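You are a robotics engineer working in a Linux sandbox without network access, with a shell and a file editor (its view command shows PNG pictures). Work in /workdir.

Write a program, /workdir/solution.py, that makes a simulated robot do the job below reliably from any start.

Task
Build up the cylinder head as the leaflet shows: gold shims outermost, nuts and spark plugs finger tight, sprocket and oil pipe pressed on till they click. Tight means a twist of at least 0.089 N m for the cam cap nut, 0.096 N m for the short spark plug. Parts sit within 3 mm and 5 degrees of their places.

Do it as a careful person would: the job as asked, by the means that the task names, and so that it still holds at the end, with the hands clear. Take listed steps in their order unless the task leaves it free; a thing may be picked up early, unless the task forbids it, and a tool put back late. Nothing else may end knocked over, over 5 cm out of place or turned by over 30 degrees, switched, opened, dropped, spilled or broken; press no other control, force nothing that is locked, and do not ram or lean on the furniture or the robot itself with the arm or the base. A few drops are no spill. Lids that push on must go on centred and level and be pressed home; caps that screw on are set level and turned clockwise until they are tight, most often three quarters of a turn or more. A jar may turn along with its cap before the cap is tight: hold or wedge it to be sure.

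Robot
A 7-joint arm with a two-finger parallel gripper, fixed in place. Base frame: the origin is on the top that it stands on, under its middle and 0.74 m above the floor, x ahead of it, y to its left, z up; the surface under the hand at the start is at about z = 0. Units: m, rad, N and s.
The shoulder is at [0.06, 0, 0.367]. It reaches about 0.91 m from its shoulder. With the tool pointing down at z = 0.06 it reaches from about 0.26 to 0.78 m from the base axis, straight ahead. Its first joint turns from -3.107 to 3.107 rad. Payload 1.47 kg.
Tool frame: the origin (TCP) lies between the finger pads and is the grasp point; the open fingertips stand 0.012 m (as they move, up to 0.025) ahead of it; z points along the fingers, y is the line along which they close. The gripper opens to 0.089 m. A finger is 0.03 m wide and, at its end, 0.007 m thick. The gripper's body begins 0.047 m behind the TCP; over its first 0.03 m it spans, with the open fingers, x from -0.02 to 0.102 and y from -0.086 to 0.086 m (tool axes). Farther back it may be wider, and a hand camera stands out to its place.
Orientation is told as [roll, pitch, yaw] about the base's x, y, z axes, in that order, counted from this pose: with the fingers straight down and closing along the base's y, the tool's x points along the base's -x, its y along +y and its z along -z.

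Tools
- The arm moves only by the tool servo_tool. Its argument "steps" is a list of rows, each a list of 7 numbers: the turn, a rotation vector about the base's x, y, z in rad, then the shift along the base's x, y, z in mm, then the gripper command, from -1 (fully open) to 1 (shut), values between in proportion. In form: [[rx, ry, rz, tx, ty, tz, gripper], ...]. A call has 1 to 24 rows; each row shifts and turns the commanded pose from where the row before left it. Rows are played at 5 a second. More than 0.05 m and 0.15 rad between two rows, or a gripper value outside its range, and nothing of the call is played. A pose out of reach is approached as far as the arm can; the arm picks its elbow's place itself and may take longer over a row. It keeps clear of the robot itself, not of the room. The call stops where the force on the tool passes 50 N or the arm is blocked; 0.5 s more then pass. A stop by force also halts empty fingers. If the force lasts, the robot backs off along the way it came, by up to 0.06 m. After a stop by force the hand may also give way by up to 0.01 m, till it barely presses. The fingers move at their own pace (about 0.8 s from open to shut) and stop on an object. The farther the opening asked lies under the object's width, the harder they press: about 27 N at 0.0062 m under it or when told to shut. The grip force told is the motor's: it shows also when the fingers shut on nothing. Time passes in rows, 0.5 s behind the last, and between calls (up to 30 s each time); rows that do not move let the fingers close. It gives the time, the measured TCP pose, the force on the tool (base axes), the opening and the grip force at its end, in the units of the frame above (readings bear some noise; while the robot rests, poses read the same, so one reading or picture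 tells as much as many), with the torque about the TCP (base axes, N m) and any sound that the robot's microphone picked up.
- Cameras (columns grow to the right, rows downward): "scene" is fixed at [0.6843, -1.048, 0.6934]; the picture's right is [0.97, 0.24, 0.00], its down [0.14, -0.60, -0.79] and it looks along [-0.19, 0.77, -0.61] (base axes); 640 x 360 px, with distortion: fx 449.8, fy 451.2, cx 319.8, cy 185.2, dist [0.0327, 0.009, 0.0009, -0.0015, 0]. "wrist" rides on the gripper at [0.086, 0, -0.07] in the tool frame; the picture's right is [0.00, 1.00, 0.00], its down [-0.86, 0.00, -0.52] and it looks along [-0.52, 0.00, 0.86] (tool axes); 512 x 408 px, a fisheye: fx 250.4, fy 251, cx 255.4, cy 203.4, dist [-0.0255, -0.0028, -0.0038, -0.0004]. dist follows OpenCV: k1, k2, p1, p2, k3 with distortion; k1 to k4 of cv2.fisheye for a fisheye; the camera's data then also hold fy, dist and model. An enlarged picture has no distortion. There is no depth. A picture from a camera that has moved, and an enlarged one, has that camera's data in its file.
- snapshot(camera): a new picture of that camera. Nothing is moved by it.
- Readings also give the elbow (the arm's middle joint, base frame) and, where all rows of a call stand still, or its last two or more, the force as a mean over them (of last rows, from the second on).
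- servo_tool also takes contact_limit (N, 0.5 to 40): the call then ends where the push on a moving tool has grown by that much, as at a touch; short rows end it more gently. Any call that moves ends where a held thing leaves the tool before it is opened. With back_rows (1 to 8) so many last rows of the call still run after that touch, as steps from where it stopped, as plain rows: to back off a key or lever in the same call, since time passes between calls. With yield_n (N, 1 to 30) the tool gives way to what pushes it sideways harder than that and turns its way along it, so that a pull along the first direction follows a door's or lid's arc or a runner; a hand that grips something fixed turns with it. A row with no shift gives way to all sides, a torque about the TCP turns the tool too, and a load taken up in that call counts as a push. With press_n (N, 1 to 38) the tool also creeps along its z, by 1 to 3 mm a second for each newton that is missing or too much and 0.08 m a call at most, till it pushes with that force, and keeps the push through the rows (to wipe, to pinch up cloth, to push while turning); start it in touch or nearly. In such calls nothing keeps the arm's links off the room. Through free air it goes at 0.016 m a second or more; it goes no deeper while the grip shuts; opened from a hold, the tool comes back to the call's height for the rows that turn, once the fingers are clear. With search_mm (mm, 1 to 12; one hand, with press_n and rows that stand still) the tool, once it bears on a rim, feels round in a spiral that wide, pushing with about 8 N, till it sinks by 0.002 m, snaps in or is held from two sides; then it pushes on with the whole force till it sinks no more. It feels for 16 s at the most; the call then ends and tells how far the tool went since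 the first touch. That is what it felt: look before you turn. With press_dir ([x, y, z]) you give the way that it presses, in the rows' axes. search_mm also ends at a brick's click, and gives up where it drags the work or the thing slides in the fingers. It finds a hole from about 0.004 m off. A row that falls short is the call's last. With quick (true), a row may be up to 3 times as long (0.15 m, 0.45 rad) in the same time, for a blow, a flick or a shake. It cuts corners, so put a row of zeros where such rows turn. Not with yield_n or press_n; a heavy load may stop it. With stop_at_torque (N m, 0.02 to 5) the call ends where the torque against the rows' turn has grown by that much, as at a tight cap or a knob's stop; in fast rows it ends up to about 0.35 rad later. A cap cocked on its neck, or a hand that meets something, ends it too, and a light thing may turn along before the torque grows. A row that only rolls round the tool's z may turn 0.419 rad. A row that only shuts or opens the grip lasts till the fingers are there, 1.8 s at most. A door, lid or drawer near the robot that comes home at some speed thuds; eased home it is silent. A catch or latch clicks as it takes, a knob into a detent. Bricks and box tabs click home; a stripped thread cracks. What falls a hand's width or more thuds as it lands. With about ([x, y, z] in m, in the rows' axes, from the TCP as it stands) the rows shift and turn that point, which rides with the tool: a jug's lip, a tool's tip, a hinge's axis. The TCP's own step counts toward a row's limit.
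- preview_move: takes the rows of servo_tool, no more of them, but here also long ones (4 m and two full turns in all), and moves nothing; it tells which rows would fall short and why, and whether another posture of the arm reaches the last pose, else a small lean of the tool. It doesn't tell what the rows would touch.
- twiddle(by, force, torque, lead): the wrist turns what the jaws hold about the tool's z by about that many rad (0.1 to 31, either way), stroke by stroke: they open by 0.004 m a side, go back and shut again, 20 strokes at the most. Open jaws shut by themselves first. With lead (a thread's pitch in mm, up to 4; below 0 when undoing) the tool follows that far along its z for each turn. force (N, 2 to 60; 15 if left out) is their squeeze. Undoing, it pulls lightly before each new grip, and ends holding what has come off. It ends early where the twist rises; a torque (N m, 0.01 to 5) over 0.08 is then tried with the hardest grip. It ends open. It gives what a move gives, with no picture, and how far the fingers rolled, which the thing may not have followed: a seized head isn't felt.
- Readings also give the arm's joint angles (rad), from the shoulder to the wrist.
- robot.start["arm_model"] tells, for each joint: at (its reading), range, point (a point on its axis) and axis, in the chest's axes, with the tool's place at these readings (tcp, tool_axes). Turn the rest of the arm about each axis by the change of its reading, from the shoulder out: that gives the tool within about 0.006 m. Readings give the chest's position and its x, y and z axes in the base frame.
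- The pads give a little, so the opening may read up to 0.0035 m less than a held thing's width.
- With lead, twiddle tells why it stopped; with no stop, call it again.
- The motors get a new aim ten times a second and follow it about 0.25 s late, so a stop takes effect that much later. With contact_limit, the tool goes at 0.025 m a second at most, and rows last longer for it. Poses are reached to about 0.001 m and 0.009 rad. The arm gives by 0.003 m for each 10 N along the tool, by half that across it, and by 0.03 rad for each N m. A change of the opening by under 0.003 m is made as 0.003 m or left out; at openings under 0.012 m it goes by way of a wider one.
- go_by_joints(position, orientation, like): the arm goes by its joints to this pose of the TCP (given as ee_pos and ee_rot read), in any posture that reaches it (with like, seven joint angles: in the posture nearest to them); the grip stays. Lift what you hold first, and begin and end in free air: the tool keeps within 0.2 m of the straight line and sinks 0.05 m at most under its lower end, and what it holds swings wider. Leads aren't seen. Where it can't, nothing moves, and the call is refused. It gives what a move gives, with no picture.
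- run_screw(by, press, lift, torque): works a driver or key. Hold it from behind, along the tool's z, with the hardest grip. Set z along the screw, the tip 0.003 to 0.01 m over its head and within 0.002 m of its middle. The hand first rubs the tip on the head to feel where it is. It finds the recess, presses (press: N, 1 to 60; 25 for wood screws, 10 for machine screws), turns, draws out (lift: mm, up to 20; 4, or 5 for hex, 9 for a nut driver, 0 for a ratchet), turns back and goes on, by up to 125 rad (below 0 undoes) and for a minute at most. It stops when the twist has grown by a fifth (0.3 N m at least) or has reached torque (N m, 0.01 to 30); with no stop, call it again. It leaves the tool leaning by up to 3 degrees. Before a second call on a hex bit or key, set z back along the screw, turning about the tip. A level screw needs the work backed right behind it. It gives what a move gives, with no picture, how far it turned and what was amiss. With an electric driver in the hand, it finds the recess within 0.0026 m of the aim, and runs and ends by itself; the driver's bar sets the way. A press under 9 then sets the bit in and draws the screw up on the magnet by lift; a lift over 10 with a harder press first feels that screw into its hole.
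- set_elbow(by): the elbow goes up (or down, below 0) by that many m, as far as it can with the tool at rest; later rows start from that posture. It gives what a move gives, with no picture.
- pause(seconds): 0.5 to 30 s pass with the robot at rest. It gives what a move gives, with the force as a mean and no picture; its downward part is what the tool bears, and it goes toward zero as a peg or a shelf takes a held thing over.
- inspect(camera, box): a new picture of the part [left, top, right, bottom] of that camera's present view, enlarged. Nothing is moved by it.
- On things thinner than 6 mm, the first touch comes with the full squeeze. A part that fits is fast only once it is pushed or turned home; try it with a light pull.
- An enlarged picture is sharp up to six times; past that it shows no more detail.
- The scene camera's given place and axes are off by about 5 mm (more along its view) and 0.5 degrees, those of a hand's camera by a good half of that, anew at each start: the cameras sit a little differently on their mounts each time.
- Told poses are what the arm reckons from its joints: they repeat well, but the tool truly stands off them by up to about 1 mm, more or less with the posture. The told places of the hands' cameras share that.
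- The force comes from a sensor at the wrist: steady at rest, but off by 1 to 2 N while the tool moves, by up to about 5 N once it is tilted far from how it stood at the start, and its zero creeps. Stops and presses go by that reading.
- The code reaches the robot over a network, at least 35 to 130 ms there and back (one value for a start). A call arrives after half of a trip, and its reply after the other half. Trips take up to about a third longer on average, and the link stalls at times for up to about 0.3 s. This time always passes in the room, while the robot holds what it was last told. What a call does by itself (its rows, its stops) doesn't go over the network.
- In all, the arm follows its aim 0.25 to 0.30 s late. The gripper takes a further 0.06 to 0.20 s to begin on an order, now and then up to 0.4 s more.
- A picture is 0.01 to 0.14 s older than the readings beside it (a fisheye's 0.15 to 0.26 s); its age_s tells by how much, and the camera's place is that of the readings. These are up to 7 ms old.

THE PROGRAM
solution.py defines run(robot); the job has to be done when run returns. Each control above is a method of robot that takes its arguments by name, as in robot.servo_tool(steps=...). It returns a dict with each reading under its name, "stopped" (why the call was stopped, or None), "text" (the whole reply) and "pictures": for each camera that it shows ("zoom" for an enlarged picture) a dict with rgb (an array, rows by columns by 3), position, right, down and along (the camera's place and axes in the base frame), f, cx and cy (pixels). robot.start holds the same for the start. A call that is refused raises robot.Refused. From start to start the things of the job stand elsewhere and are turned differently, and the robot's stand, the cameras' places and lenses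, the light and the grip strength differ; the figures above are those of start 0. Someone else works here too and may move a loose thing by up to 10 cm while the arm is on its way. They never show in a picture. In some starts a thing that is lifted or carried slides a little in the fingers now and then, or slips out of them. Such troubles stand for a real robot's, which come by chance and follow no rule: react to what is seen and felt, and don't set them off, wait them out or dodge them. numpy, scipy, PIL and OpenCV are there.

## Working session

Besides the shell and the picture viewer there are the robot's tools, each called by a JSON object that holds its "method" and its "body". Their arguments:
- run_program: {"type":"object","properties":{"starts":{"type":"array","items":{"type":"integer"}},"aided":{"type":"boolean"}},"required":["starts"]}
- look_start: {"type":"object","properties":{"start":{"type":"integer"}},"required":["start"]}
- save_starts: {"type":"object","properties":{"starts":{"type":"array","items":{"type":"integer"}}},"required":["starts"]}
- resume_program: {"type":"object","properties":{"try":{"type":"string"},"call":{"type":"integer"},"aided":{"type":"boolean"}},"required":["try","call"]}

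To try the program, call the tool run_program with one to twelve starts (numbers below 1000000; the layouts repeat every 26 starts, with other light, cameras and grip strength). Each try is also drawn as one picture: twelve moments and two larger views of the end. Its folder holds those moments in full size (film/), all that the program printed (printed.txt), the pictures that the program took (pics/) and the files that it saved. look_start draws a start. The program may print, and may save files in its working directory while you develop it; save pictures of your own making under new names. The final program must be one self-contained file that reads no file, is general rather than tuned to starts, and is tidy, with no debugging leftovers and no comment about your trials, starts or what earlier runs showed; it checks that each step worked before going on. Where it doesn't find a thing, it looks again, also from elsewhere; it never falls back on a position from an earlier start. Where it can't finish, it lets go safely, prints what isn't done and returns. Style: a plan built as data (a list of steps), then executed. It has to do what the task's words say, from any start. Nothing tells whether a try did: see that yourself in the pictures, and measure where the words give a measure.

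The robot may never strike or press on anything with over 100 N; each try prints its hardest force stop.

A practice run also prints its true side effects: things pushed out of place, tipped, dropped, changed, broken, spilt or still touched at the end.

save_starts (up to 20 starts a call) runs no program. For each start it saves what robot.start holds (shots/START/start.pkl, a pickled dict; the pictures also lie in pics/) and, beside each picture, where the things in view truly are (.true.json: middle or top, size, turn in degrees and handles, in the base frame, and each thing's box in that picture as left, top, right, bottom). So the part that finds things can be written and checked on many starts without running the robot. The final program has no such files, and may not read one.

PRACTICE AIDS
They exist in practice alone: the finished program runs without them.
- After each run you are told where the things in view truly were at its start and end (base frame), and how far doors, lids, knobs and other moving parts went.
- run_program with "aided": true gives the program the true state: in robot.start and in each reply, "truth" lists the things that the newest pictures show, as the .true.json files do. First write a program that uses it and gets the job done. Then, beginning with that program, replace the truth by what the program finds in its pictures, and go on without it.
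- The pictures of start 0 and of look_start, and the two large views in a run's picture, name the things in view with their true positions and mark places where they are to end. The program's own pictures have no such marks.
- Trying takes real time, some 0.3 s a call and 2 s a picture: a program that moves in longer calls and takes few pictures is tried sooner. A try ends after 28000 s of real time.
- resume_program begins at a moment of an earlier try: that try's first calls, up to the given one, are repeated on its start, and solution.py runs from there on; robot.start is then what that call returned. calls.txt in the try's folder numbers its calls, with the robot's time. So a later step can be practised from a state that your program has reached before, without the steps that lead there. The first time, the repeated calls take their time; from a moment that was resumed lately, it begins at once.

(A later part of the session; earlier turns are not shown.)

```bash
cd /workdir; ls runs | tail -12; cat dev/dl.sh; for r in runs/031_*; do echo $r; tail -3 $r/printed.txt | cut -c1-300; done; cat dev/trace.py dev/quick.py dev/drop.py dev/dropcfg.py
```

```text
026_start13
027_start13
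028_start16
028_start17
028_start19
028_start21
029_start16
030_start17
031_start0
031_start1
031_start3
031_start4
#!/bin/sh
grep "DROP\|SEARCH\|PRINT\|FAILED\|gauge.*LOST\|left the\|Trace\|Error\|END\|stock\|hardest\|heard: [tc]\|DOWN" /workdir/runs/$1/log.txt | grep -v "dropped on purpose" | sed 's/the commanded pose is now the measured one//' | cut -c1-${2:-200}
runs/031_start0
Not done: nut at (50, -23); nut at (50, 23); plug at (50, -6
runs/031_start1
Not done: gold shim at (78, 0)
runs/031_start3
The cylinder head is built up.
runs/031_start4
Not done: tappet at (78, 0); gold shim at (78, 0); plug at (

# ---- development tracing (not part of the final program)
import os as _os, functools as _ft, traceback as _tb
_S=dict(f=None,fits=[],views=[],n=0,t=0.0,truth=[],depth=0,calls=0)
QUICK=globals().get('QUICK',False)
def _H(): return inv(_S['f'].bench.head) if _S['f'] else np.eye(4)
def _p(v): return '('+','.join('%.1f'%x for x in v)+')'
def _at(part): return _p(apply(_H(),part.centre))+'z%.2f'%part.pose[2,2]
def _lean(T): return '%d/%d'%(np.degrees(np.arctan2(T[2,0],-T[2,2])),np.degrees(np.arcsin(T[2,1].clip(-1,1))))
def L(*a): log('%6.1f'%_S['t'],*a)
def _true(part,T=None):
    c=apply(part.pose if T is None else T,part.kind.shape.centre); key=part.kind.name.split()[-1]
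    ts=[t for t in _S['truth'] or [] if t['name'].split()[-1]==key]
    if not ts: return ''
    t=min(ts,key=lambda t:np.linalg.norm(np.array(t['centre'])*1000-c))
    return ' TRUE-est%s t%s'%(_p(_H()[:3,:3]@(np.array(t['centre'])*1000-c)),t['tilt'])
_read0=Hand.read
def _read(s,r):
    try: _read0(s,r)
    finally: _read1(s,r)
def _read1(s,r):
    _S['t']=r.get('t',0)
    with open('joints.txt','a') as f: f.write('%.1f %s %s %s\n'%(_S['t'],_p(s.tool[:3,3]),' '.join('%.2f'%q for q in s.joints),r.get('elbow')))
    said=_said(s.text) if _S['f'] else []
    if said: L('   said',said,'at',_p(apply(_H(),s.tool[:3,3])),'F',_p(_H()[:3,:3]@s.force),'w%.1f'%s.opening)
Hand.read=_read
_refine0=refine
def refine(*a,**k):
    f=_refine0(*a,**k); _S['fits'].append((a[0],f)); return f
_es0=edge_support
def edge_support(*a,**k):
    f=_es0(*a,**k); _S.setdefault('es',[]).append(f); return f
_pic0=Hand.picture
def _pic(s,p,r):
    v=_pic0(s,p,r); _S['views'].append(v); _S['n']+=1; v.n=_S['n']; b=_S['f'].bench
    with open('state.pkl','ab') as f: _pickle.dump(dict(n=v.n,told=v.told,focal=v.focal,middle=v.middle,mounting=s.mounting,opening=s.opening,head=b.head,leaflet=b.leaflet,joints=s.joints,tool=s.tool,truth=_S['truth'],
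        parts=[(q.kind.name,q.pose,q.fitted,q.looks) for q in b.parts],held=b.parts.index(b.held) if b.held else None,in_hand=b.in_hand),f)
    return v
Hand.picture=_pic
def _draw(label,extra=()):
    b=_S['f'].bench; _os.makedirs('ov',exist_ok=True)
    for v in _S['views']:
        im=(255*(v.rgb[:,:,::-1]/255.)**.8).astype(np.uint8)
        items=list(extra)+([(b.held.kind.shape,v.tool@b.in_hand)] if b.held else [])
        for k,(shape,T) in enumerate(items):
            for q in outline(shape,T,v,[it for it in items if it[0] is not shape])[1]: cv2.circle(im,tuple(np.round(q*8).astype(int)),7,(255,0,255) if shape is HEAD else (0,0,255),-1,cv2.LINE_AA,3)
        cv2.putText(im,'%d %s'%(v.n,label),(4,16),0,.55,(0,255,255),1,cv2.LINE_AA)
        cv2.imwrite('ov/%03d_%s.jpg'%(v.n,label.split()[0]),im,[1,80])
    _S['views']=[]
def _wrap(cls,name):
    def deco(after):
        orig=getattr(cls,name)
        def w(s,*a,**k):
            i=len(_S['fits']); b=_S['f'].bench; pre=dict(in_hand=b.in_hand,pose=a[0].pose if a and isinstance(a[0],Part) else None,t=_time.time()); r=None
            try: r=orig(s,*a,**k); return r
            finally:
                try: after(s,r,[f for f in _S['fits'][i:]],pre,*a,**k)
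                except Exception: log(_tb.format_exc())
        setattr(cls,name,w); return after
    return deco
def _m(fits,head=False): return '/'.join('%.2f'%f.match for sh,f in fits if (sh is HEAD)==head)
def _dh(b,pre):
    c=b.held.kind.shape.centre
    return 'dhand%s %s'%(_p(apply(b.in_hand,c)-apply(pre['in_hand'],c)),_p(np.degrees(rotvec_between(pre['in_hand'],b.in_hand))))
@_wrap(Scout,'find_head')
def _(s,r,fits,pre): L('head',_p(s.bench.head[:3,3]),'%.1f'%np.degrees(heading_of(s.bench.head[:,0])),_m(fits,True)); _S['views']=[]
@_wrap(Scout,'take_stock')
def _(s,r,fits,pre,*a):
    L('stock',' '.join(p.kind.name[:4]+'(%d,%d,%d z%.1f)'%(*apply(_H(),p.centre),p.pose[2,2]) for p in s.bench.parts if not p.fitted and not p.looks),'shims',[p.kind.name[0] for p in s.bench.parts if p.kind in SHIMS],'%.0fs'%(_time.time()-pre['t']))
    _draw('stock',[(p.kind.shape,p.pose) for p in s.bench.parts])
@_wrap(Scout,'examine')
def _(s,r,fits,pre,part):
    L('examine',part.kind.name,r,_at(part),'moved',_p(part.centre-apply(pre['pose'],part.kind.shape.centre)),'ev',' '.join('%.0f'%f.evidence for sh,f in fits[:6]),'es',' '.join('%.0f/%.2f'%(f.evidence,f.match) for f in _S.pop('es',[])[:6]),_true(part)); _draw('examine',[(part.kind.shape,part.pose)])
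@_wrap(Scout,'search_head')
def _(s,r,fits,pre,part):
    own=sorted([f for sh,f in fits if sh is part.kind.shape and f.length],key=lambda f:-f.evidence); g=part.kind.shape.girth
    L('SEARCH',part.kind.name,r,_at(part),'pics',_S['views'][0].n,' '.join('%.2f/%.2f'%(f.evidence/g,f.match)+_p(apply(_H()@f.pose,part.kind.shape.centre)) for f in own[:3]),_true(part),'%.0fs'%(_time.time()-pre['t']))
    _draw('search',[(part.kind.shape,part.pose if r else own[0].pose)])
@_wrap(Scout,'track')
def _(s,r,fits,pre,part):
    L('  track',r,_m(fits),'len%.0f'%fits[0][1].length,'moved',_p(_H()[:3,:3]@(apply(fits[0][1].pose,part.kind.shape.centre)-apply(pre['pose'],part.kind.shape.centre))),_true(part)); _draw('track',[(part.kind.shape,fits[0][1].pose)])
@_wrap(Scout,'sight_grip')
def _(s,r,fits,pre):
    b=s.bench; L('  grip w%.1f'%s.hand.opening,_m(fits),_dh(b,pre),_true(b.held,s.hand.tool@b.in_hand)); _draw('grip')
@_wrap(Scout,'sight_seat')
def _(s,r,fits,pre,step):
    b=s.bench; h=fits[-1][1].pose; T=s.hand.tool@b.in_hand if r is None else r[1]; own=[f for f in fits if f[0] is not HEAD]
    slid=max(own[1:],key=lambda f:f[1].evidence)[1]; c=step.kind.shape.centre
    L('  seat %.2f/%.2f'%(own[0][1].match,slid.match),'slid',_p(s.hand.tool[:3,:3].T@(apply(slid.pose,c)-apply(own[0][1].pose,c))),_dh(b,pre),'head',_m(fits,True),_p(apply(_H(),h[:3,3])),'off',_p(apply(inv(h),apply(T,c))-apply(step.seat,c)),_true(b.held,T)); _draw('seat',[(HEAD,h)])
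@_wrap(Scout,'gauge')
def _(s,r,fits,pre,step):
    own=[f for sh,f in fits if sh is step.kind.shape]
    L('  gauge views',len(_S['views']),'best %.2f'%max(f.match for f in own),'head',_m(fits,True),*(('gap %.1f aside %.1f'%step.gap_of(s.bench.head,step.part.pose),_true(step.part)) if step.part else ('LOST',))); _draw('gauge',[(HEAD,s.bench.head)]+([(step.kind.shape,step.part.pose)] if step.part else []))
@_wrap(Planner,'move_aside')
def _(s,m,fits,pre,part,step,rival=None):
    if rival is None and m: L('ASIDE',step,_at(part),'c%.1f w%d'%(m.cost,m.hold.width),_lean(m.pick.tool),'to',_p(apply(_H(),m.put.tool[:3,3])))
@_wrap(Planner,'move_for')
def _(s,m,fits,pre,part,step):
    L('PLAN',step,_at(part),'NONE' if m is None else '%s c%.1f w%d %s o%d > %s o%d at %s'%('seat' if m.to_seat else 'DOWN',m.cost,m.hold.width,_lean(m.pick.tool),m.pick.opening,_lean(m.put.tool),m.put.opening,_p(apply(_H(),m.put.tool[:3,3]))),'%.0fs'%(_time.time()-pre['t']))
@_wrap(Fitter,'push_in')
def _(s,r,fits,pre,step,head): L('  push',r,'gap %.1f aside %.1f'%step.gap_of(head,s.hand.tool@s.bench.in_hand),'F',_p(_H()[:3,:3]@s.hand.force))
@_wrap(Fitter,'click')
def _(s,r,fits,pre,step): L('  click',r,'tool',_p(apply(_H(),s.hand.tool[:3,3])))
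@_wrap(Fitter,'set_down')
def _(s,r,fits,pre,st,goal): L('  set down',_m(fits)); _draw('down')
def _q(q): return ' '.join('%.2f'%x for x in q)
_st0=Bench.unwind
def _st(s):
    q=s.hand.joints; t=_S['t']; L('  unwind',_q(q)); _st0(s); L('  unwound',_q(s.hand.joints),'%.1fs'%(_S['t']-t))
Bench.unwind=_st
_pl0=Bench.play
def _pl(s,legs):
    q=q0=s.hand.joints
    for k,leg in enumerate(legs or ()):
        if k: q=s.arm.raised(q)
        for T in leg: q=s.arm.servoed(q,T)
    try: _pl0(s,legs)
    finally:
        room=s.arm_room(s.hand.joints,s.obstacles())
        if np.abs(q-s.hand.joints).max()>0.3 or len(legs or ())>1 or room<20: L('  route',[len(l) for l in legs or ()],_q(q0),'pred',_q(q),'is',_q(s.hand.joints),'room %.0f'%room)
Bench.play=_pl
_fm0=Scout.forget_missing
def _fm(s,views):
    i=len(_S['fits']); n=len(s.bench.parts); _fm0(s,views)
    L('  verify',' '.join('%.2f'%(f.evidence/sh.girth) for sh,f in _S['fits'][i:] if f.length),'dropped',n-len(s.bench.parts))
Scout.forget_missing=_fm
if QUICK:
    def _screw(s,step):
        s.hand.twiddle(2.2,TIGHT,LEAD); return True
    Fitter.screw=_screw
    _done0=Fitter.is_done; _g0=Scout.gauge
    Fitter.is_done=lambda s,step: bool(step.fast and step.part) if step.thread else _done0(s,step)
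    def _g(s,step):
        fast=step.fast; step.fast=step.fast and not step.thread; _g0(s,step); step.fast=fast
    Scout.gauge=_g
_print0=print
def print(*a): L('PRINT',*a); _print0(str(a[0])[:60]) if str(a[0]).startswith(('Not done','Stopped','The cyl')) else 0
_init0=Fitter.__init__
class _Robot:
    def __init__(s,r): s._r=r
    def __getattr__(s,k):
        x=getattr(s._r,k)
        if k not in('inspect',): return x
        def f(**kw):
            r=x(**kw); _S['truth']=r.get('truth'); return r
        return f
def _init(s,robot): _init0(s,_Robot(robot)); _S['f']=s
Fitter.__init__=_init
_run0=run
def run(robot):
    log(_os.getcwd())
    try: _run0(robot)
    except Exception: log(_tb.format_exc()); _print0('DEV CRASH')
    finally: L('END real %.0fs'%(_time.time()-_T0))
QUICK=True

# ---- development: lets parts fall over the head, to practise finding them again
_D=dict(armed=None,seen=set(),rng=None)
TRIES=7
_ins0=Fitter.insert
def _ins(s,step):
    if _D['rng'] is None: _D['rng']=np.random.default_rng(int(abs(s.bench.head[0,3])*10)+DROP_SEED)
    if id(step) not in _D['seen']:
        _D['seen'].add(id(step)); _D['armed']=step if _D['rng'].random()<DROP_SHARE.get(step.kind.name,DROP_SHARE['']) else None
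    try: _ins0(s,step)
    finally: _D['armed']=None
Fitter.insert=_ins
_pl1=Bench.play
def _pl2(s,legs):
    step,rng,hand=_D['armed'],_D['rng'],s.hand
    if not (step and s.held and legs): return _pl1(s,legs)
    _D['armed']=None; leg=legs[-1]; c=s.held.kind.shape.centre
    over=[k for k,T in enumerate(leg) if is_on_head(apply(T@s.in_hand,c),s.head,25)]
    if not over: return _pl1(s,legs)
    if rng.random()<0.5:
        _pl1(s,legs); hand.line(shift(*rng.uniform(-1,1,2),rng.uniform(0,18))@hand.aim); rest=[hand.aim]*2
    else:
        k=max(0,rng.choice(over)-2)
        _pl1(s,legs[:-1]+[leg[:k+1]]); rest=(leg[k+1:]+[leg[-1]]*2)[:3]
    hand.command=grip_command(hand.opening+9); hand.follow(rest); hand.set_opening(0)
    L('DROP',step,'at',_p(apply(_H()@hand.tool@s.in_hand,c)),'w%.1f'%hand.opening)
    raise Setback('dropped on purpose')
Bench.play=_pl2
_co0=Fitter.carry_out
def _co(s,step,later):
    try: _co0(s,step,later)
    except DeadEnd as e:
        L('FAILED',step,e)
        try: s.recover(step)
        except Exception: pass
        s.bench.parts=[p for p in s.bench.parts if p.fitted or p.troubles<4]
Fitter.carry_out=_co
_lp0=Scout.loose_part
def _lp(s,kind):
    if not [p for p in s.bench.parts if p.kind is kind and not p.fitted] and any(st.kind is kind for st in [_D.get('last')] if st) is False and kind.name in _D.setdefault('dropped',set()): raise DeadEnd('dev: none left')
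    return _lp0(s,kind)
Scout.loose_part=_lp
_td0=Scout.trace_dropped
def _td(s,part,step): _D.setdefault('dropped',set()).add(part.kind.name); _td0(s,part,step)
Scout.trace_dropped=_td
DROP_SEED=1; DROP_SHARE={'':0.6,'camshaft':0.3}
```

```bash
cd /workdir; for s in 0 1 4; do echo == $s; dev/dl.sh 031_start$s 170 | grep -v "^ *[0-9.]* *said" | cut -c1-170 | head -70; done | head -190
```

```text
== 0
  39.0 stock cap(-204,15,24 z1.0) cap(-306,139,24 z1.0) tapp(-309,-141,12 z1.0) plug(199,139,22 z-0.0) nut(-260,11,21 z1.0) nut(-128,-63,21 z1.0) plug(343,-11,24 z0.1) ta
  74.9 PLAN tappet at (-78, 0) (-309.8,-139.9,12.2)z1.00 DOWN c2.4 w27 29/0 o35 > 20/0 o37 at (-361.4,214.6,40.8) 4s
 119.8 DROP tappet at (-78, 0) at (-77.6,-0.0,104.1) w0.0
 259.1 DROP blue shim at (-22, 0) at (-22.5,0.6,154.4) w0.0
 284.2 SEARCH blue shim True (-54.0,-4.6,99.9)z-0.76 pics 55 0.29/0.84(-54.0,-4.6,99.9) 0.29/0.83(-54.0,-4.6,99.9) 0.29/0.84(-54.0,-4.6,99.9)  TRUE-est(0.7,0.5,0.1) t40 2
 284.2   gauge views 0 best 0.88 head 0.79/0.82/0.63/0.77/0.81/0.74/0.81 LOST
 284.2 PRINT blue shim at (-22, 0): it is not on its seat
 362.5 DROP gold shim at (78, 0) at (76.9,1.0,113.4) w0.0
 413.5 DROP cap at (-50, 0) at (-49.7,0.8,150.1) w0.0
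 439.5 SEARCH cap False (-50.0,0.0,136.5)z1.00 pics 86 -0.01/0.42(-48.0,4.3,74.8) -0.01/0.34(-48.4,7.9,76.1) -0.01/0.48(66.8,8.8,76.7)  TRUE-est(-77.1,44.2,-111.5) t0 71s
 477.1 stock cap(-204,15,24 z1.0) plug(199,139,22 z-0.0) nut(-260,11,21 z1.0) nut(-128,-63,21 z1.0) plug(343,-11,24 z0.1) nut(-313,55,21 z1.0) nut(-39,98,21 z1.0) cap(-12
 477.1   gauge views 0 best 0.91 head 0.78/0.89/0.64/0.79/0.81/0.70/0.83 LOST
 477.1 PRINT cap at (-50, 0): it is not on its seat
 552.4 DROP cap at (50, 0) at (50.7,-0.1,169.1) w0.0
 585.9 DROP nut at (-50, -23) at (-50.4,-23.6,161.5) w0.0
 609.8 SEARCH nut False (-50.0,-23.0,133.5)z1.00 pics 111 0.03/0.54(96.5,1.6,103.1) 0.02/0.40(-33.8,10.0,91.9) 0.02/0.45(-24.8,0.7,105.9)  TRUE-est(-78.6,-40.8,-111.5) t0
 636.3 stock plug(199,139,22 z-0.0) nut(-260,11,21 z1.0) nut(-128,-63,21 z1.0) plug(343,-11,24 z0.1) nut(-39,98,21 z1.0) shims ['g', 'b', 'g', 'b'] 0s
 656.8 stock plug(199,139,22 z-0.0) nut(-260,11,21 z1.0) nut(-128,-63,21 z1.0) plug(343,-11,24 z0.1) nut(-39,98,21 z1.0) nut(241,106,21 z1.0) shims ['g', 'b', 'g', 'b'] 3
 656.8   gauge views 0 best 0.73 head 0.86/0.81/0.73/0.78/0.81/0.68/0.83 LOST
 656.8 PRINT nut at (-50, -23): it is not on its seat
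 674.5 stock plug(199,139,22 z-0.0) nut(-260,11,21 z1.0) nut(-128,-63,21 z1.0) plug(343,-11,24 z0.1) nut(-39,98,21 z1.0) shims ['g', 'b', 'g', 'b'] 1s
 682.8 PLAN nut at (-50, -23) (-38.1,97.4,21.6)z1.00 DOWN c3.7 w15 -10/0 o25 > -9/0 o25 at (-158.8,143.6,47.6) 3s
 769.4 DROP nut at (-50, 23) at (-50.0,22.5,158.7) w0.0
 794.7 SEARCH nut False (-50.0,23.0,133.5)z1.00 pics 150 0.06/0.57(111.8,0.7,103.1) 0.05/0.46(25.7,10.7,85.8) 0.04/0.52(-0.9,7.1,79.1)  TRUE-est(0.6,-45.2,-1.5) t0 31s
 820.0 stock plug(199,139,22 z-0.0) plug(343,-11,24 z0.1) nut(-165,140,21 z1.0) shims ['g', 'b', 'g', 'b'] 1s
 839.6 stock plug(199,139,22 z-0.0) plug(343,-11,24 z0.1) nut(-165,140,21 z1.0) shims ['g', 'b', 'g', 'b'] 3s
 839.6   gauge views 0 best 0.76 head 0.75/0.81/0.69/0.76/0.82/0.60/0.83 LOST
 839.6 PRINT nut at (-50, 23): it is not on its seat
 878.7 FAILED nut at (50, -23) dev: none left
 878.7 FAILED nut at (50, 23) dev: none left
1011.9 DROP plug at (-50, -64) at (-50.2,-64.0,122.5) w6.0
1046.8 PLAN plug at (50, -64) (199.6,138.5,25.7)z-0.00 DOWN c1.2 w12 0/0 o22 > 0/0 o22 at (410.5,-61.0,30.0) 9s
1101.6 DROP plug at (50, -64) at (49.6,-62.4,154.8) w0.0
1129.3 SEARCH plug False (50.0,-64.0,96.2)z1.00 pics 210 0.24/0.55(90.2,-58.9,98.8) 0.24/0.55(90.2,-58.9,98.8) 0.06/0.37(89.5,-58.1,98.1)  26s
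1150.5 stock nut(7,68,21 z-0.0) shims ['g', 'b', 'g', 'b'] 1s
1172.0 stock  shims ['g', 'b', 'g', 'b'] 11s
1172.0   gauge views 0 best 0.56 head 0.87/0.80/0.82/0.72/0.76/0.56/0.79 LOST
1172.0 PRINT plug at (50, -64): it is not on its seat
1172.0 FAILED plug at (50, -64) dev: none left
1184.1 PRINT Not done: nut at (50, -23); nut at (50, 23); plug at (50, -64)
1184.1 END real 1480s
== 1
  40.1 stock cap(-180,144,24 z1.0) cap(-158,17,24 z1.0) nut(-132,92,21 z1.0) tapp(-62,88,27 z1.0) tapp(-233,62,26 z1.0) plug(306,-142,8 z-0.1) nut(-351,58,6 z-0.0) plug(1
  93.3 DROP tappet at (-78, 0) at (-71.2,40.0,157.0) w0.0
 109.0 SEARCH tappet False (-71.2,40.0,157.0)z1.00 pics 21 0.03/0.50(-54.5,24.4,78.3) 0.02/0.56(-57.8,-7.3,73.1) 0.02/0.61(-58.1,-23.4,72.6)  TRUE-est(1.7,64.6,-130.0) t0
 130.8 stock cap(-180,144,24 z1.0) cap(-158,17,24 z1.0) nut(-132,92,21 z1.0) tapp(-233,62,26 z1.0) plug(306,-142,8 z-0.1) nut(-351,58,6 z-0.0) plug(189,-125,25 z0.0) tapp
 191.8 DROP tappet at (-22, 0) at (-21.7,-0.1,110.7) w0.0
 216.8 SEARCH tappet True (-23.1,1.7,81.6)z0.97 pics 38 0.37/0.79(-23.0,1.8,81.7) 0.28/0.66(-23.1,1.7,81.6) 0.27/0.64(-23.3,2.4,80.5)  TRUE-est(1.6,1.0,0.4) t16 31s
 216.8   gauge views 0 best 0.87 head 0.78/0.88/0.81/0.86/0.88/0.83/0.87 LOST
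 216.8 PRINT tappet at (-22, 0): it is not on its seat
 290.6 stock cap(-180,144,24 z1.0) cap(-158,17,24 z1.0) nut(-132,92,21 z1.0) plug(306,-142,8 z-0.1) nut(-351,58,6 z-0.0) plug(189,-125,25 z0.0) nut(-334,19,21 z1.0) nut(1
 290.6 PRINT tappet at (22, 0): it is not as it was
 349.8 DROP tappet at (78, 0) at (-3.9,28.1,156.0) w0.0
 365.1 SEARCH tappet False (-3.9,28.1,156.0)z1.00 pics 69 0.03/0.35(46.8,16.4,86.5) 0.02/0.48(-53.7,24.1,79.9) 0.02/0.62(-57.8,22.1,72.0)  TRUE-est(-17.5,-27.4,-81.0) t0 
 382.8 stock cap(-180,144,24 z1.0) cap(-158,17,24 z1.0) plug(306,-142,8 z-0.1) nut(-351,58,6 z-0.0) plug(189,-125,25 z0.0) nut(-334,19,21 z1.0) nut(119,-134,6 z-0.0) tapp
 494.7 DROP blue shim at (22, 0) at (-34.0,-7.8,155.3) w0.0
 517.1 SEARCH blue shim False (-34.0,-7.8,155.3)z1.00 pics 94 0.04/0.57(42.0,-17.1,72.5) 0.03/0.55(44.0,31.3,76.7) 0.03/0.99(77.7,-0.4,83.5)  TRUE-est(12.5,8.5,-67.3) t0 
 529.7 stock cap(-180,144,24 z1.0) cap(-158,17,24 z1.0) plug(306,-142,8 z-0.1) nut(-351,58,6 z-0.0) plug(189,-125,25 z0.0) nut(-334,19,21 z1.0) nut(119,-134,6 z-0.0) nut(
 586.9 DROP gold shim at (78, 0) at (-40.8,-11.2,155.0) w0.0
 604.1 SEARCH gold shim False (-40.8,-11.2,155.0)z1.00 pics 109 0.05/0.70(-51.4,31.6,75.1) 0.03/0.51(44.4,37.1,77.4) 0.03/0.47(-52.9,30.8,81.9)  TRUE-est(19.3,11.9,-67.0)
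 616.6 stock cap(-180,144,24 z1.0) cap(-158,17,24 z1.0) plug(306,-142,8 z-0.1) nut(-351,58,6 z-0.0) plug(189,-125,25 z0.0) nut(-334,19,21 z1.0) nut(119,-134,6 z-0.0) nut(
 637.6 stock cap(-180,144,24 z1.0) cap(-158,17,24 z1.0) plug(306,-142,8 z-0.1) nut(-351,58,6 z-0.0) plug(189,-125,25 z0.0) nut(-334,19,21 z1.0) nut(119,-134,6 z-0.0) nut(
 637.6 FAILED gold shim at (78, 0) dev: none left
 687.1 DROP cap at (-50, 0) at (-50.2,-0.5,168.0) w0.0
 712.7 DROP cap at (50, 0) at (18.9,7.6,154.0) w0.0
 729.0 SEARCH cap True (23.0,35.7,86.4)z-1.00 pics 139 0.51/0.90(23.0,35.7,86.4) 0.51/0.90(23.0,35.7,86.4) 0.49/0.90(23.0,35.6,86.4)  TRUE-est(0.5,0.1,0.6) t180 70s
 729.0 PLAN cap at (50, 0) (23.0,35.7,86.4)z-1.00 DOWN c10.4 w64 -9/0 o69 > 59/0 o74 at (423.7,-48.6,29.2) 3s
 799.8 PLAN cap at (50, 0) (420.1,-55.2,8.8)z0.00 DOWN c2.8 w64 -9/0 o74 > 60/0 o74 at (427.5,-32.5,25.8) 2s
 930.3 PLAN nut at (50, -23) (119.6,-135.2,6.4)z-0.00 DOWN c3.7 w15 0/0 o25 > 61/0 o25 at (-165.0,-85.9,42.0) 3s
 965.3 PLAN nut at (50, -23) (-351.5,59.3,6.3)z0.00 DOWN c8.7 w15 19/0 o25 > 19/0 o25 at (130.3,105.3,45.0) 3s
1024.4 DROP nut at (50, -23) at (50.8,-25.2,148.6) w0.0
1053.5 PLAN nut at (50, 23) (134.9,109.6,21.0)z0.00 DOWN c4.3 w15 0/0 o25 > 61/0 o25 at (-165.0,-85.9,42.0) 3s
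1111.5 PRINT nut at (50, 23): it does not catch the thread
1135.9 PLAN nut at (50, 23) (-165.7,138.9,21.4)z-1.00 DOWN c10.1 w15 -10/0 o25 > 52/0 o25 at (429.1,59.1,32.0) 4s
1181.6 PLAN nut at (50, 23) (424.4,53.1,5.9)z-0.00 DOWN c3.7 w15 0/0 o25 > 61/0 o25 at (-165.0,-85.9,42.0) 4s
1357.4 DROP oil pipe at (0, 35) at (1.5,34.5,125.0) w0.0
1404.4 PLAN plug at (-50, -64) (305.6,-143.0,10.2)z-0.00 DOWN c2.3 w12 0/15 o20 > 0/0 o22 at (-178.3,108.6,48.0) 10s
1526.8 DROP plug at (50, -64) at (50.9,-65.0,126.9) w0.0
1554.2 PRINT Not done: gold shim at (78, 0)
1554.2 END real 1893s
== 4
  40.1 stock cap(-327,177,16 z0.9) cap(-172,112,24 z1.0) tapp(30,90,26 z1.0) tapp(-67,-143,11 z1.0) plug(163,93,24 z0.0) nut(-262,3,21 z1.0) nut(-257,32,21 z1.0) nut(-187
 141.6 DROP tappet at (-22, 0) at (-20.4,-1.2,102.2) w0.0
 160.9 SEARCH tappet True (-24.4,-0.2,80.3)z0.99 pics 28 0.28/0.69(-24.2,-0.1,80.1) 0.27/0.70(-24.6,-0.2,80.5) 0.25/0.64(-24.4,-0.2,80.3)  TRUE-est(1.0,-0.4,1.7) t13 26s
 160.9   gauge views 0 best 0.87 head 0.76/0.82/0.84/0.88/0.82/0.83/0.83 LOST
 160.9 PRINT tappet at (-22, 0): it is not on its seat
 230.1 DROP tappet at (22, 0) at (-23.8,40.5,136.9) w0.0
 249.0 SEARCH tappet False (-23.8,40.5,136.9)z1.00 pics 44 0.03/0.55(-54.0,-14.0,77.8) 0.01/0.48(-52.6,-11.4,85.6) 0.01/0.49(47.2,17.6,83.1)  TRUE-est(1.4,-41.1,-61.9) t0
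 268.6 stock cap(-327,177,16 z0.9) cap(-172,112,24 z1.0) tapp(30,90,26 z1.0) plug(163,93,24 z0.0) nut(-262,3,21 z1.0) nut(-257,32,21 z1.0) nut(-187,153,21 z1.0) nut(-220,
 290.1 stock cap(-327,177,16 z0.9) cap(-172,112,24 z1.0) tapp(30,90,26 z1.0) plug(163,93,24 z0.0) nut(-262,3,21 z1.0) nut(-257,32,21 z1.0) nut(-187,153,21 z1.0) nut(-220,
 335.5 FAILED tappet at (78, 0) dev: none left
 354.6 DROP gold shim at (-78, 0) at (-78.4,0.1,104.3) w0.0
 377.6 DROP blue shim at (-22, 0) at (-21.8,-0.6,119.5) w0.0
 401.9 DROP blue shim at (22, 0) at (-12.4,-4.8,154.7) w0.0
 416.6 SEARCH blue shim True (4.1,9.0,83.3)z0.75 pics 75 0.32/0.87(4.1,9.0,83.3) 0.32/0.87(4.1,9.0,83.3) 0.32/0.87(4.1,9.0,83.3)  TRUE-est(-0.5,-0.6,-0.3) t42 20s
 416.6 PLAN blue shim at (22, 0) (4.1,9.0,83.3)z0.75 DOWN c3.2 w22 20/9 o27 > 0/0 o32 at (-177.2,-110.6,44.0) 5s
 487.4 DROP gold shim at (78, 0) at (77.5,0.6,103.4) w0.0
 512.5 SEARCH gold shim False (78.0,0.0,89.5)z1.00 pics 91 0.03/0.77(21.8,0.0,89.3) 0.02/0.43(-48.3,-11.2,94.0) 0.02/0.85(22.5,-0.6,87.6)  TRUE-est(0.6,-0.6,-24.5) t0 18s
 524.4 stock cap(-327,177,16 z0.9) cap(-172,112,24 z1.0) plug(163,93,24 z0.0) nut(-262,3,21 z1.0) nut(-257,32,21 z1.0) nut(-187,153,21 z1.0) nut(-220,156,21 z1.0) plug(25
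 542.8 stock cap(-327,177,16 z0.9) cap(-172,112,24 z1.0) plug(163,93,24 z0.0) nut(-262,3,21 z1.0) nut(-257,32,21 z1.0) nut(-187,153,21 z1.0) nut(-220,156,21 z1.0) plug(25
 542.8   gauge views 0 best 0.98 head 0.80/0.84/0.87/0.89/0.81/0.80/0.82 LOST
 542.8 PRINT gold shim at (78, 0): it is not on its seat
 542.8 FAILED gold shim at (78, 0) dev: none left
 594.7 DROP cap at (-50, 0) at (-91.4,37.6,139.4) w0.0
 607.9 SEARCH cap False (-91.4,37.6,139.4)z1.00 pics 120 0.02/0.53(-8.7,6.1,72.0) 0.01/0.47(3.9,2.9,94.6) 0.01/0.38(4.1,4.1,93.2)  TRUE-est(-27.0,24.8,-114.4) t0 76s
 648.8 stock cap(-327,177,16 z0.9) plug(163,93,24 z0.0) nut(-262,3,21 z1.0) nut(-257,32,21 z1.0) nut(-187,153,21 z1.0) nut(-220,156,21 z1.0) plug(259,-115,25 z0.0) cap(-1
 659.3 PLAN cap at (-50, 0) (-118.1,62.1,24.6)z1.00 DOWN c2.5 w64 1/0 o74 > 1/0 o74 at (-421.7,58.7,24.9) 19s
 694.1 PRINT cap at (-50, 0): the fingers did not get it
 738.8 PLAN cap at (50, 0) (-107.5,63.8,24.6)z1.00 DOWN c5.9 w18 41/0 o57 > 31/0 o62 at (-140.8,133.9,55.0) 20s
 772.0 PRINT cap at (50, 0): the fingers did not get it
 779.8 PLAN cap at (50, 0) (-105.1,62.4,24.2)z1.00 DOWN c6.1 w64 -12/0 o68 > -2/0 o74 at (-407.9,204.3,28.8) 19s
 812.2 PRINT cap at (50, 0): it slipped out of the fingers
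 831.2 SEARCH cap False (-122.4,68.6,113.1)z1.00 pics 146 0.01/0.47(3.3,3.0,94.7) 0.01/0.39(4.1,4.1,93.4) 0.01/0.47(3.3,3.0,94.8)  TRUE-est(11.0,23.8,-89.1) t90 69s
 868.3 stock plug(163,93,24 z0.0) nut(-262,3,21 z1.0) nut(-257,32,21 z1.0) nut(-187,153,21 z1.0) nut(-220,156,21 z1.0) plug(259,-115,25 z0.0) cap(-111,92,23 z0.0) shims [
 883.5 PLAN cap at (50, 0) (-111.7,92.7,24.0)z-0.00 DOWN c8.5 w16 15/0 o30 > 15/0 o30 at (-413.3,-0.2,29.1) 8s
 916.7 PLAN cap at (50, 0) (-419.0,-25.4,8.3)z0.00 DOWN c2.8 w64 -9/0 o74 > 60/0 o74 at (-427.5,-17.5,25.8) 2s
1027.0 DROP nut at (-50, 23) at (-50.5,23.8,148.6) w0.0
1047.8 SEARCH nut False (-50.0,23.0,133.5)z1.00 pics 180 0.06/0.52(110.0,-0.0,102.7) 0.03/0.48(94.9,-1.3,105.1) 0.02/0.44(94.9,-1.6,104.6)  TRUE-est(-0.4,-46.6,-1.5) t0 3
1074.0 stock plug(163,93,24 z0.0) nut(-262,3,21 z1.0) nut(-257,32,21 z1.0) plug(259,-115,25 z0.0) nut(-105,77,21 z1.0) shims ['g', 'b', 'b'] 1s
1074.0   gauge views 0 best 0.73 head 0.84/0.89/0.79/0.87/0.80/0.81/0.82 LOST
1074.0 PRINT nut at (-50, 23): it is not on its seat
1083.0 PLAN nut at (-50, 23) (-104.6,74.9,21.8)z1.00 DOWN c1.5 w13 10/0 o23 > 10/0 o23 at (-182.5,-90.8,44.6) 2s
1157.5 DROP nut at (50, -23) at (5.6,-14.6,171.1) w0.0
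1176.4 SEARCH nut True (-49.6,5.4,128.2)z1.00 pics 205 0.52/0.80(-49.6,5.4,128.2) 0.52/0.80(-49.6,5.4,128.2) 0.52/0.81(-49.6,5.3,128.2)  TRUE-est(0.2,-1.0,0.8) t0 33s
1176.4 PLAN nut at (50, -23) (-49.6,5.4,128.2)z1.00 DOWN c2.0 w13 -2/0 o22 > -2/0 o24 at (-285.0,-105.2,44.6) 43s
1372.6 DROP oil pipe at (0, 35) at (0.7,34.7,117.9) w0.0
1418.9 PLAN plug at (-50, -64) (163.6,93.0,25.7)z0.03 DOWN c1.2 w12 1/0 o22 > 0/0 o22 at (-425.6,-90.9,30.0) 10s
1458.4 PLAN plug at (-50, -64) (259.7,-116.1,25.4)z-0.00 DOWN c4.6 w13 27/0 o51 > 17/0 o53 at (-426.3,97.2,36.8) 12s
1480.2 PRINT plug at (-50, -64): it slipped out of the fingers
1488.5 stock plug(-421,-78,10 z-0.0) plug(254,-169,10 z-0.4) shims ['g', 'b', 'b'] 2s
1495.8 PRINT plug at (-50, -64): there is no way to take the plug
1509.0 PLAN plug at (-50, -64) (256.7,-170.1,5.1)z-0.36 DOWN c4.7 w13 32/0 o30 > 44/0 o30 at (-393.7,85.1,39.6) 24s
1581.4 DROP plug at (-50, -64) at (-50.2,-63.6,131.3) w0.0
1602.3 SEARCH plug False (-50.0,-64.0,96.2)z1.00 pics 265 0.11/0.66(-7.4,-63.4,69.8) 0.01/0.57(11.8,2.5,104.6) 0.00/0.43(-0.6,6.0,75.9)  28s
1625.0 stock plug(-429,77,10 z0.0) shims ['g', 'b', 'b'] 1s
1644.2 stock plug(-429,77,10 z0.0) tapp(73,60,28 z0.0) plug(-22,68,25 z0.1) shims ['g', 'b', 'b'] 13s
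1644.2   gauge views 0 best 0.68 head 0.73/0.79/0.85/0.85/0.68/0.76/0.78 LOST
1644.2 PRINT plug at (-50, -64): it is not on its seat
1670.3 stock plug(-429,77,10 z0.0) tapp(73,60,28 z0.0) shims ['g', 'b', 'b'] 1s
1706.2 FAILED plug at (-50, -64) too many tries came to nothing
1706.2 FAILED plug at (50, -64) dev: none left
1707.7 PRINT Not done: tappet at (78, 0); gold shim at (78, 0); plug at (-50, -64); plug at (50, -64)
1707.7 END real 2220s
```

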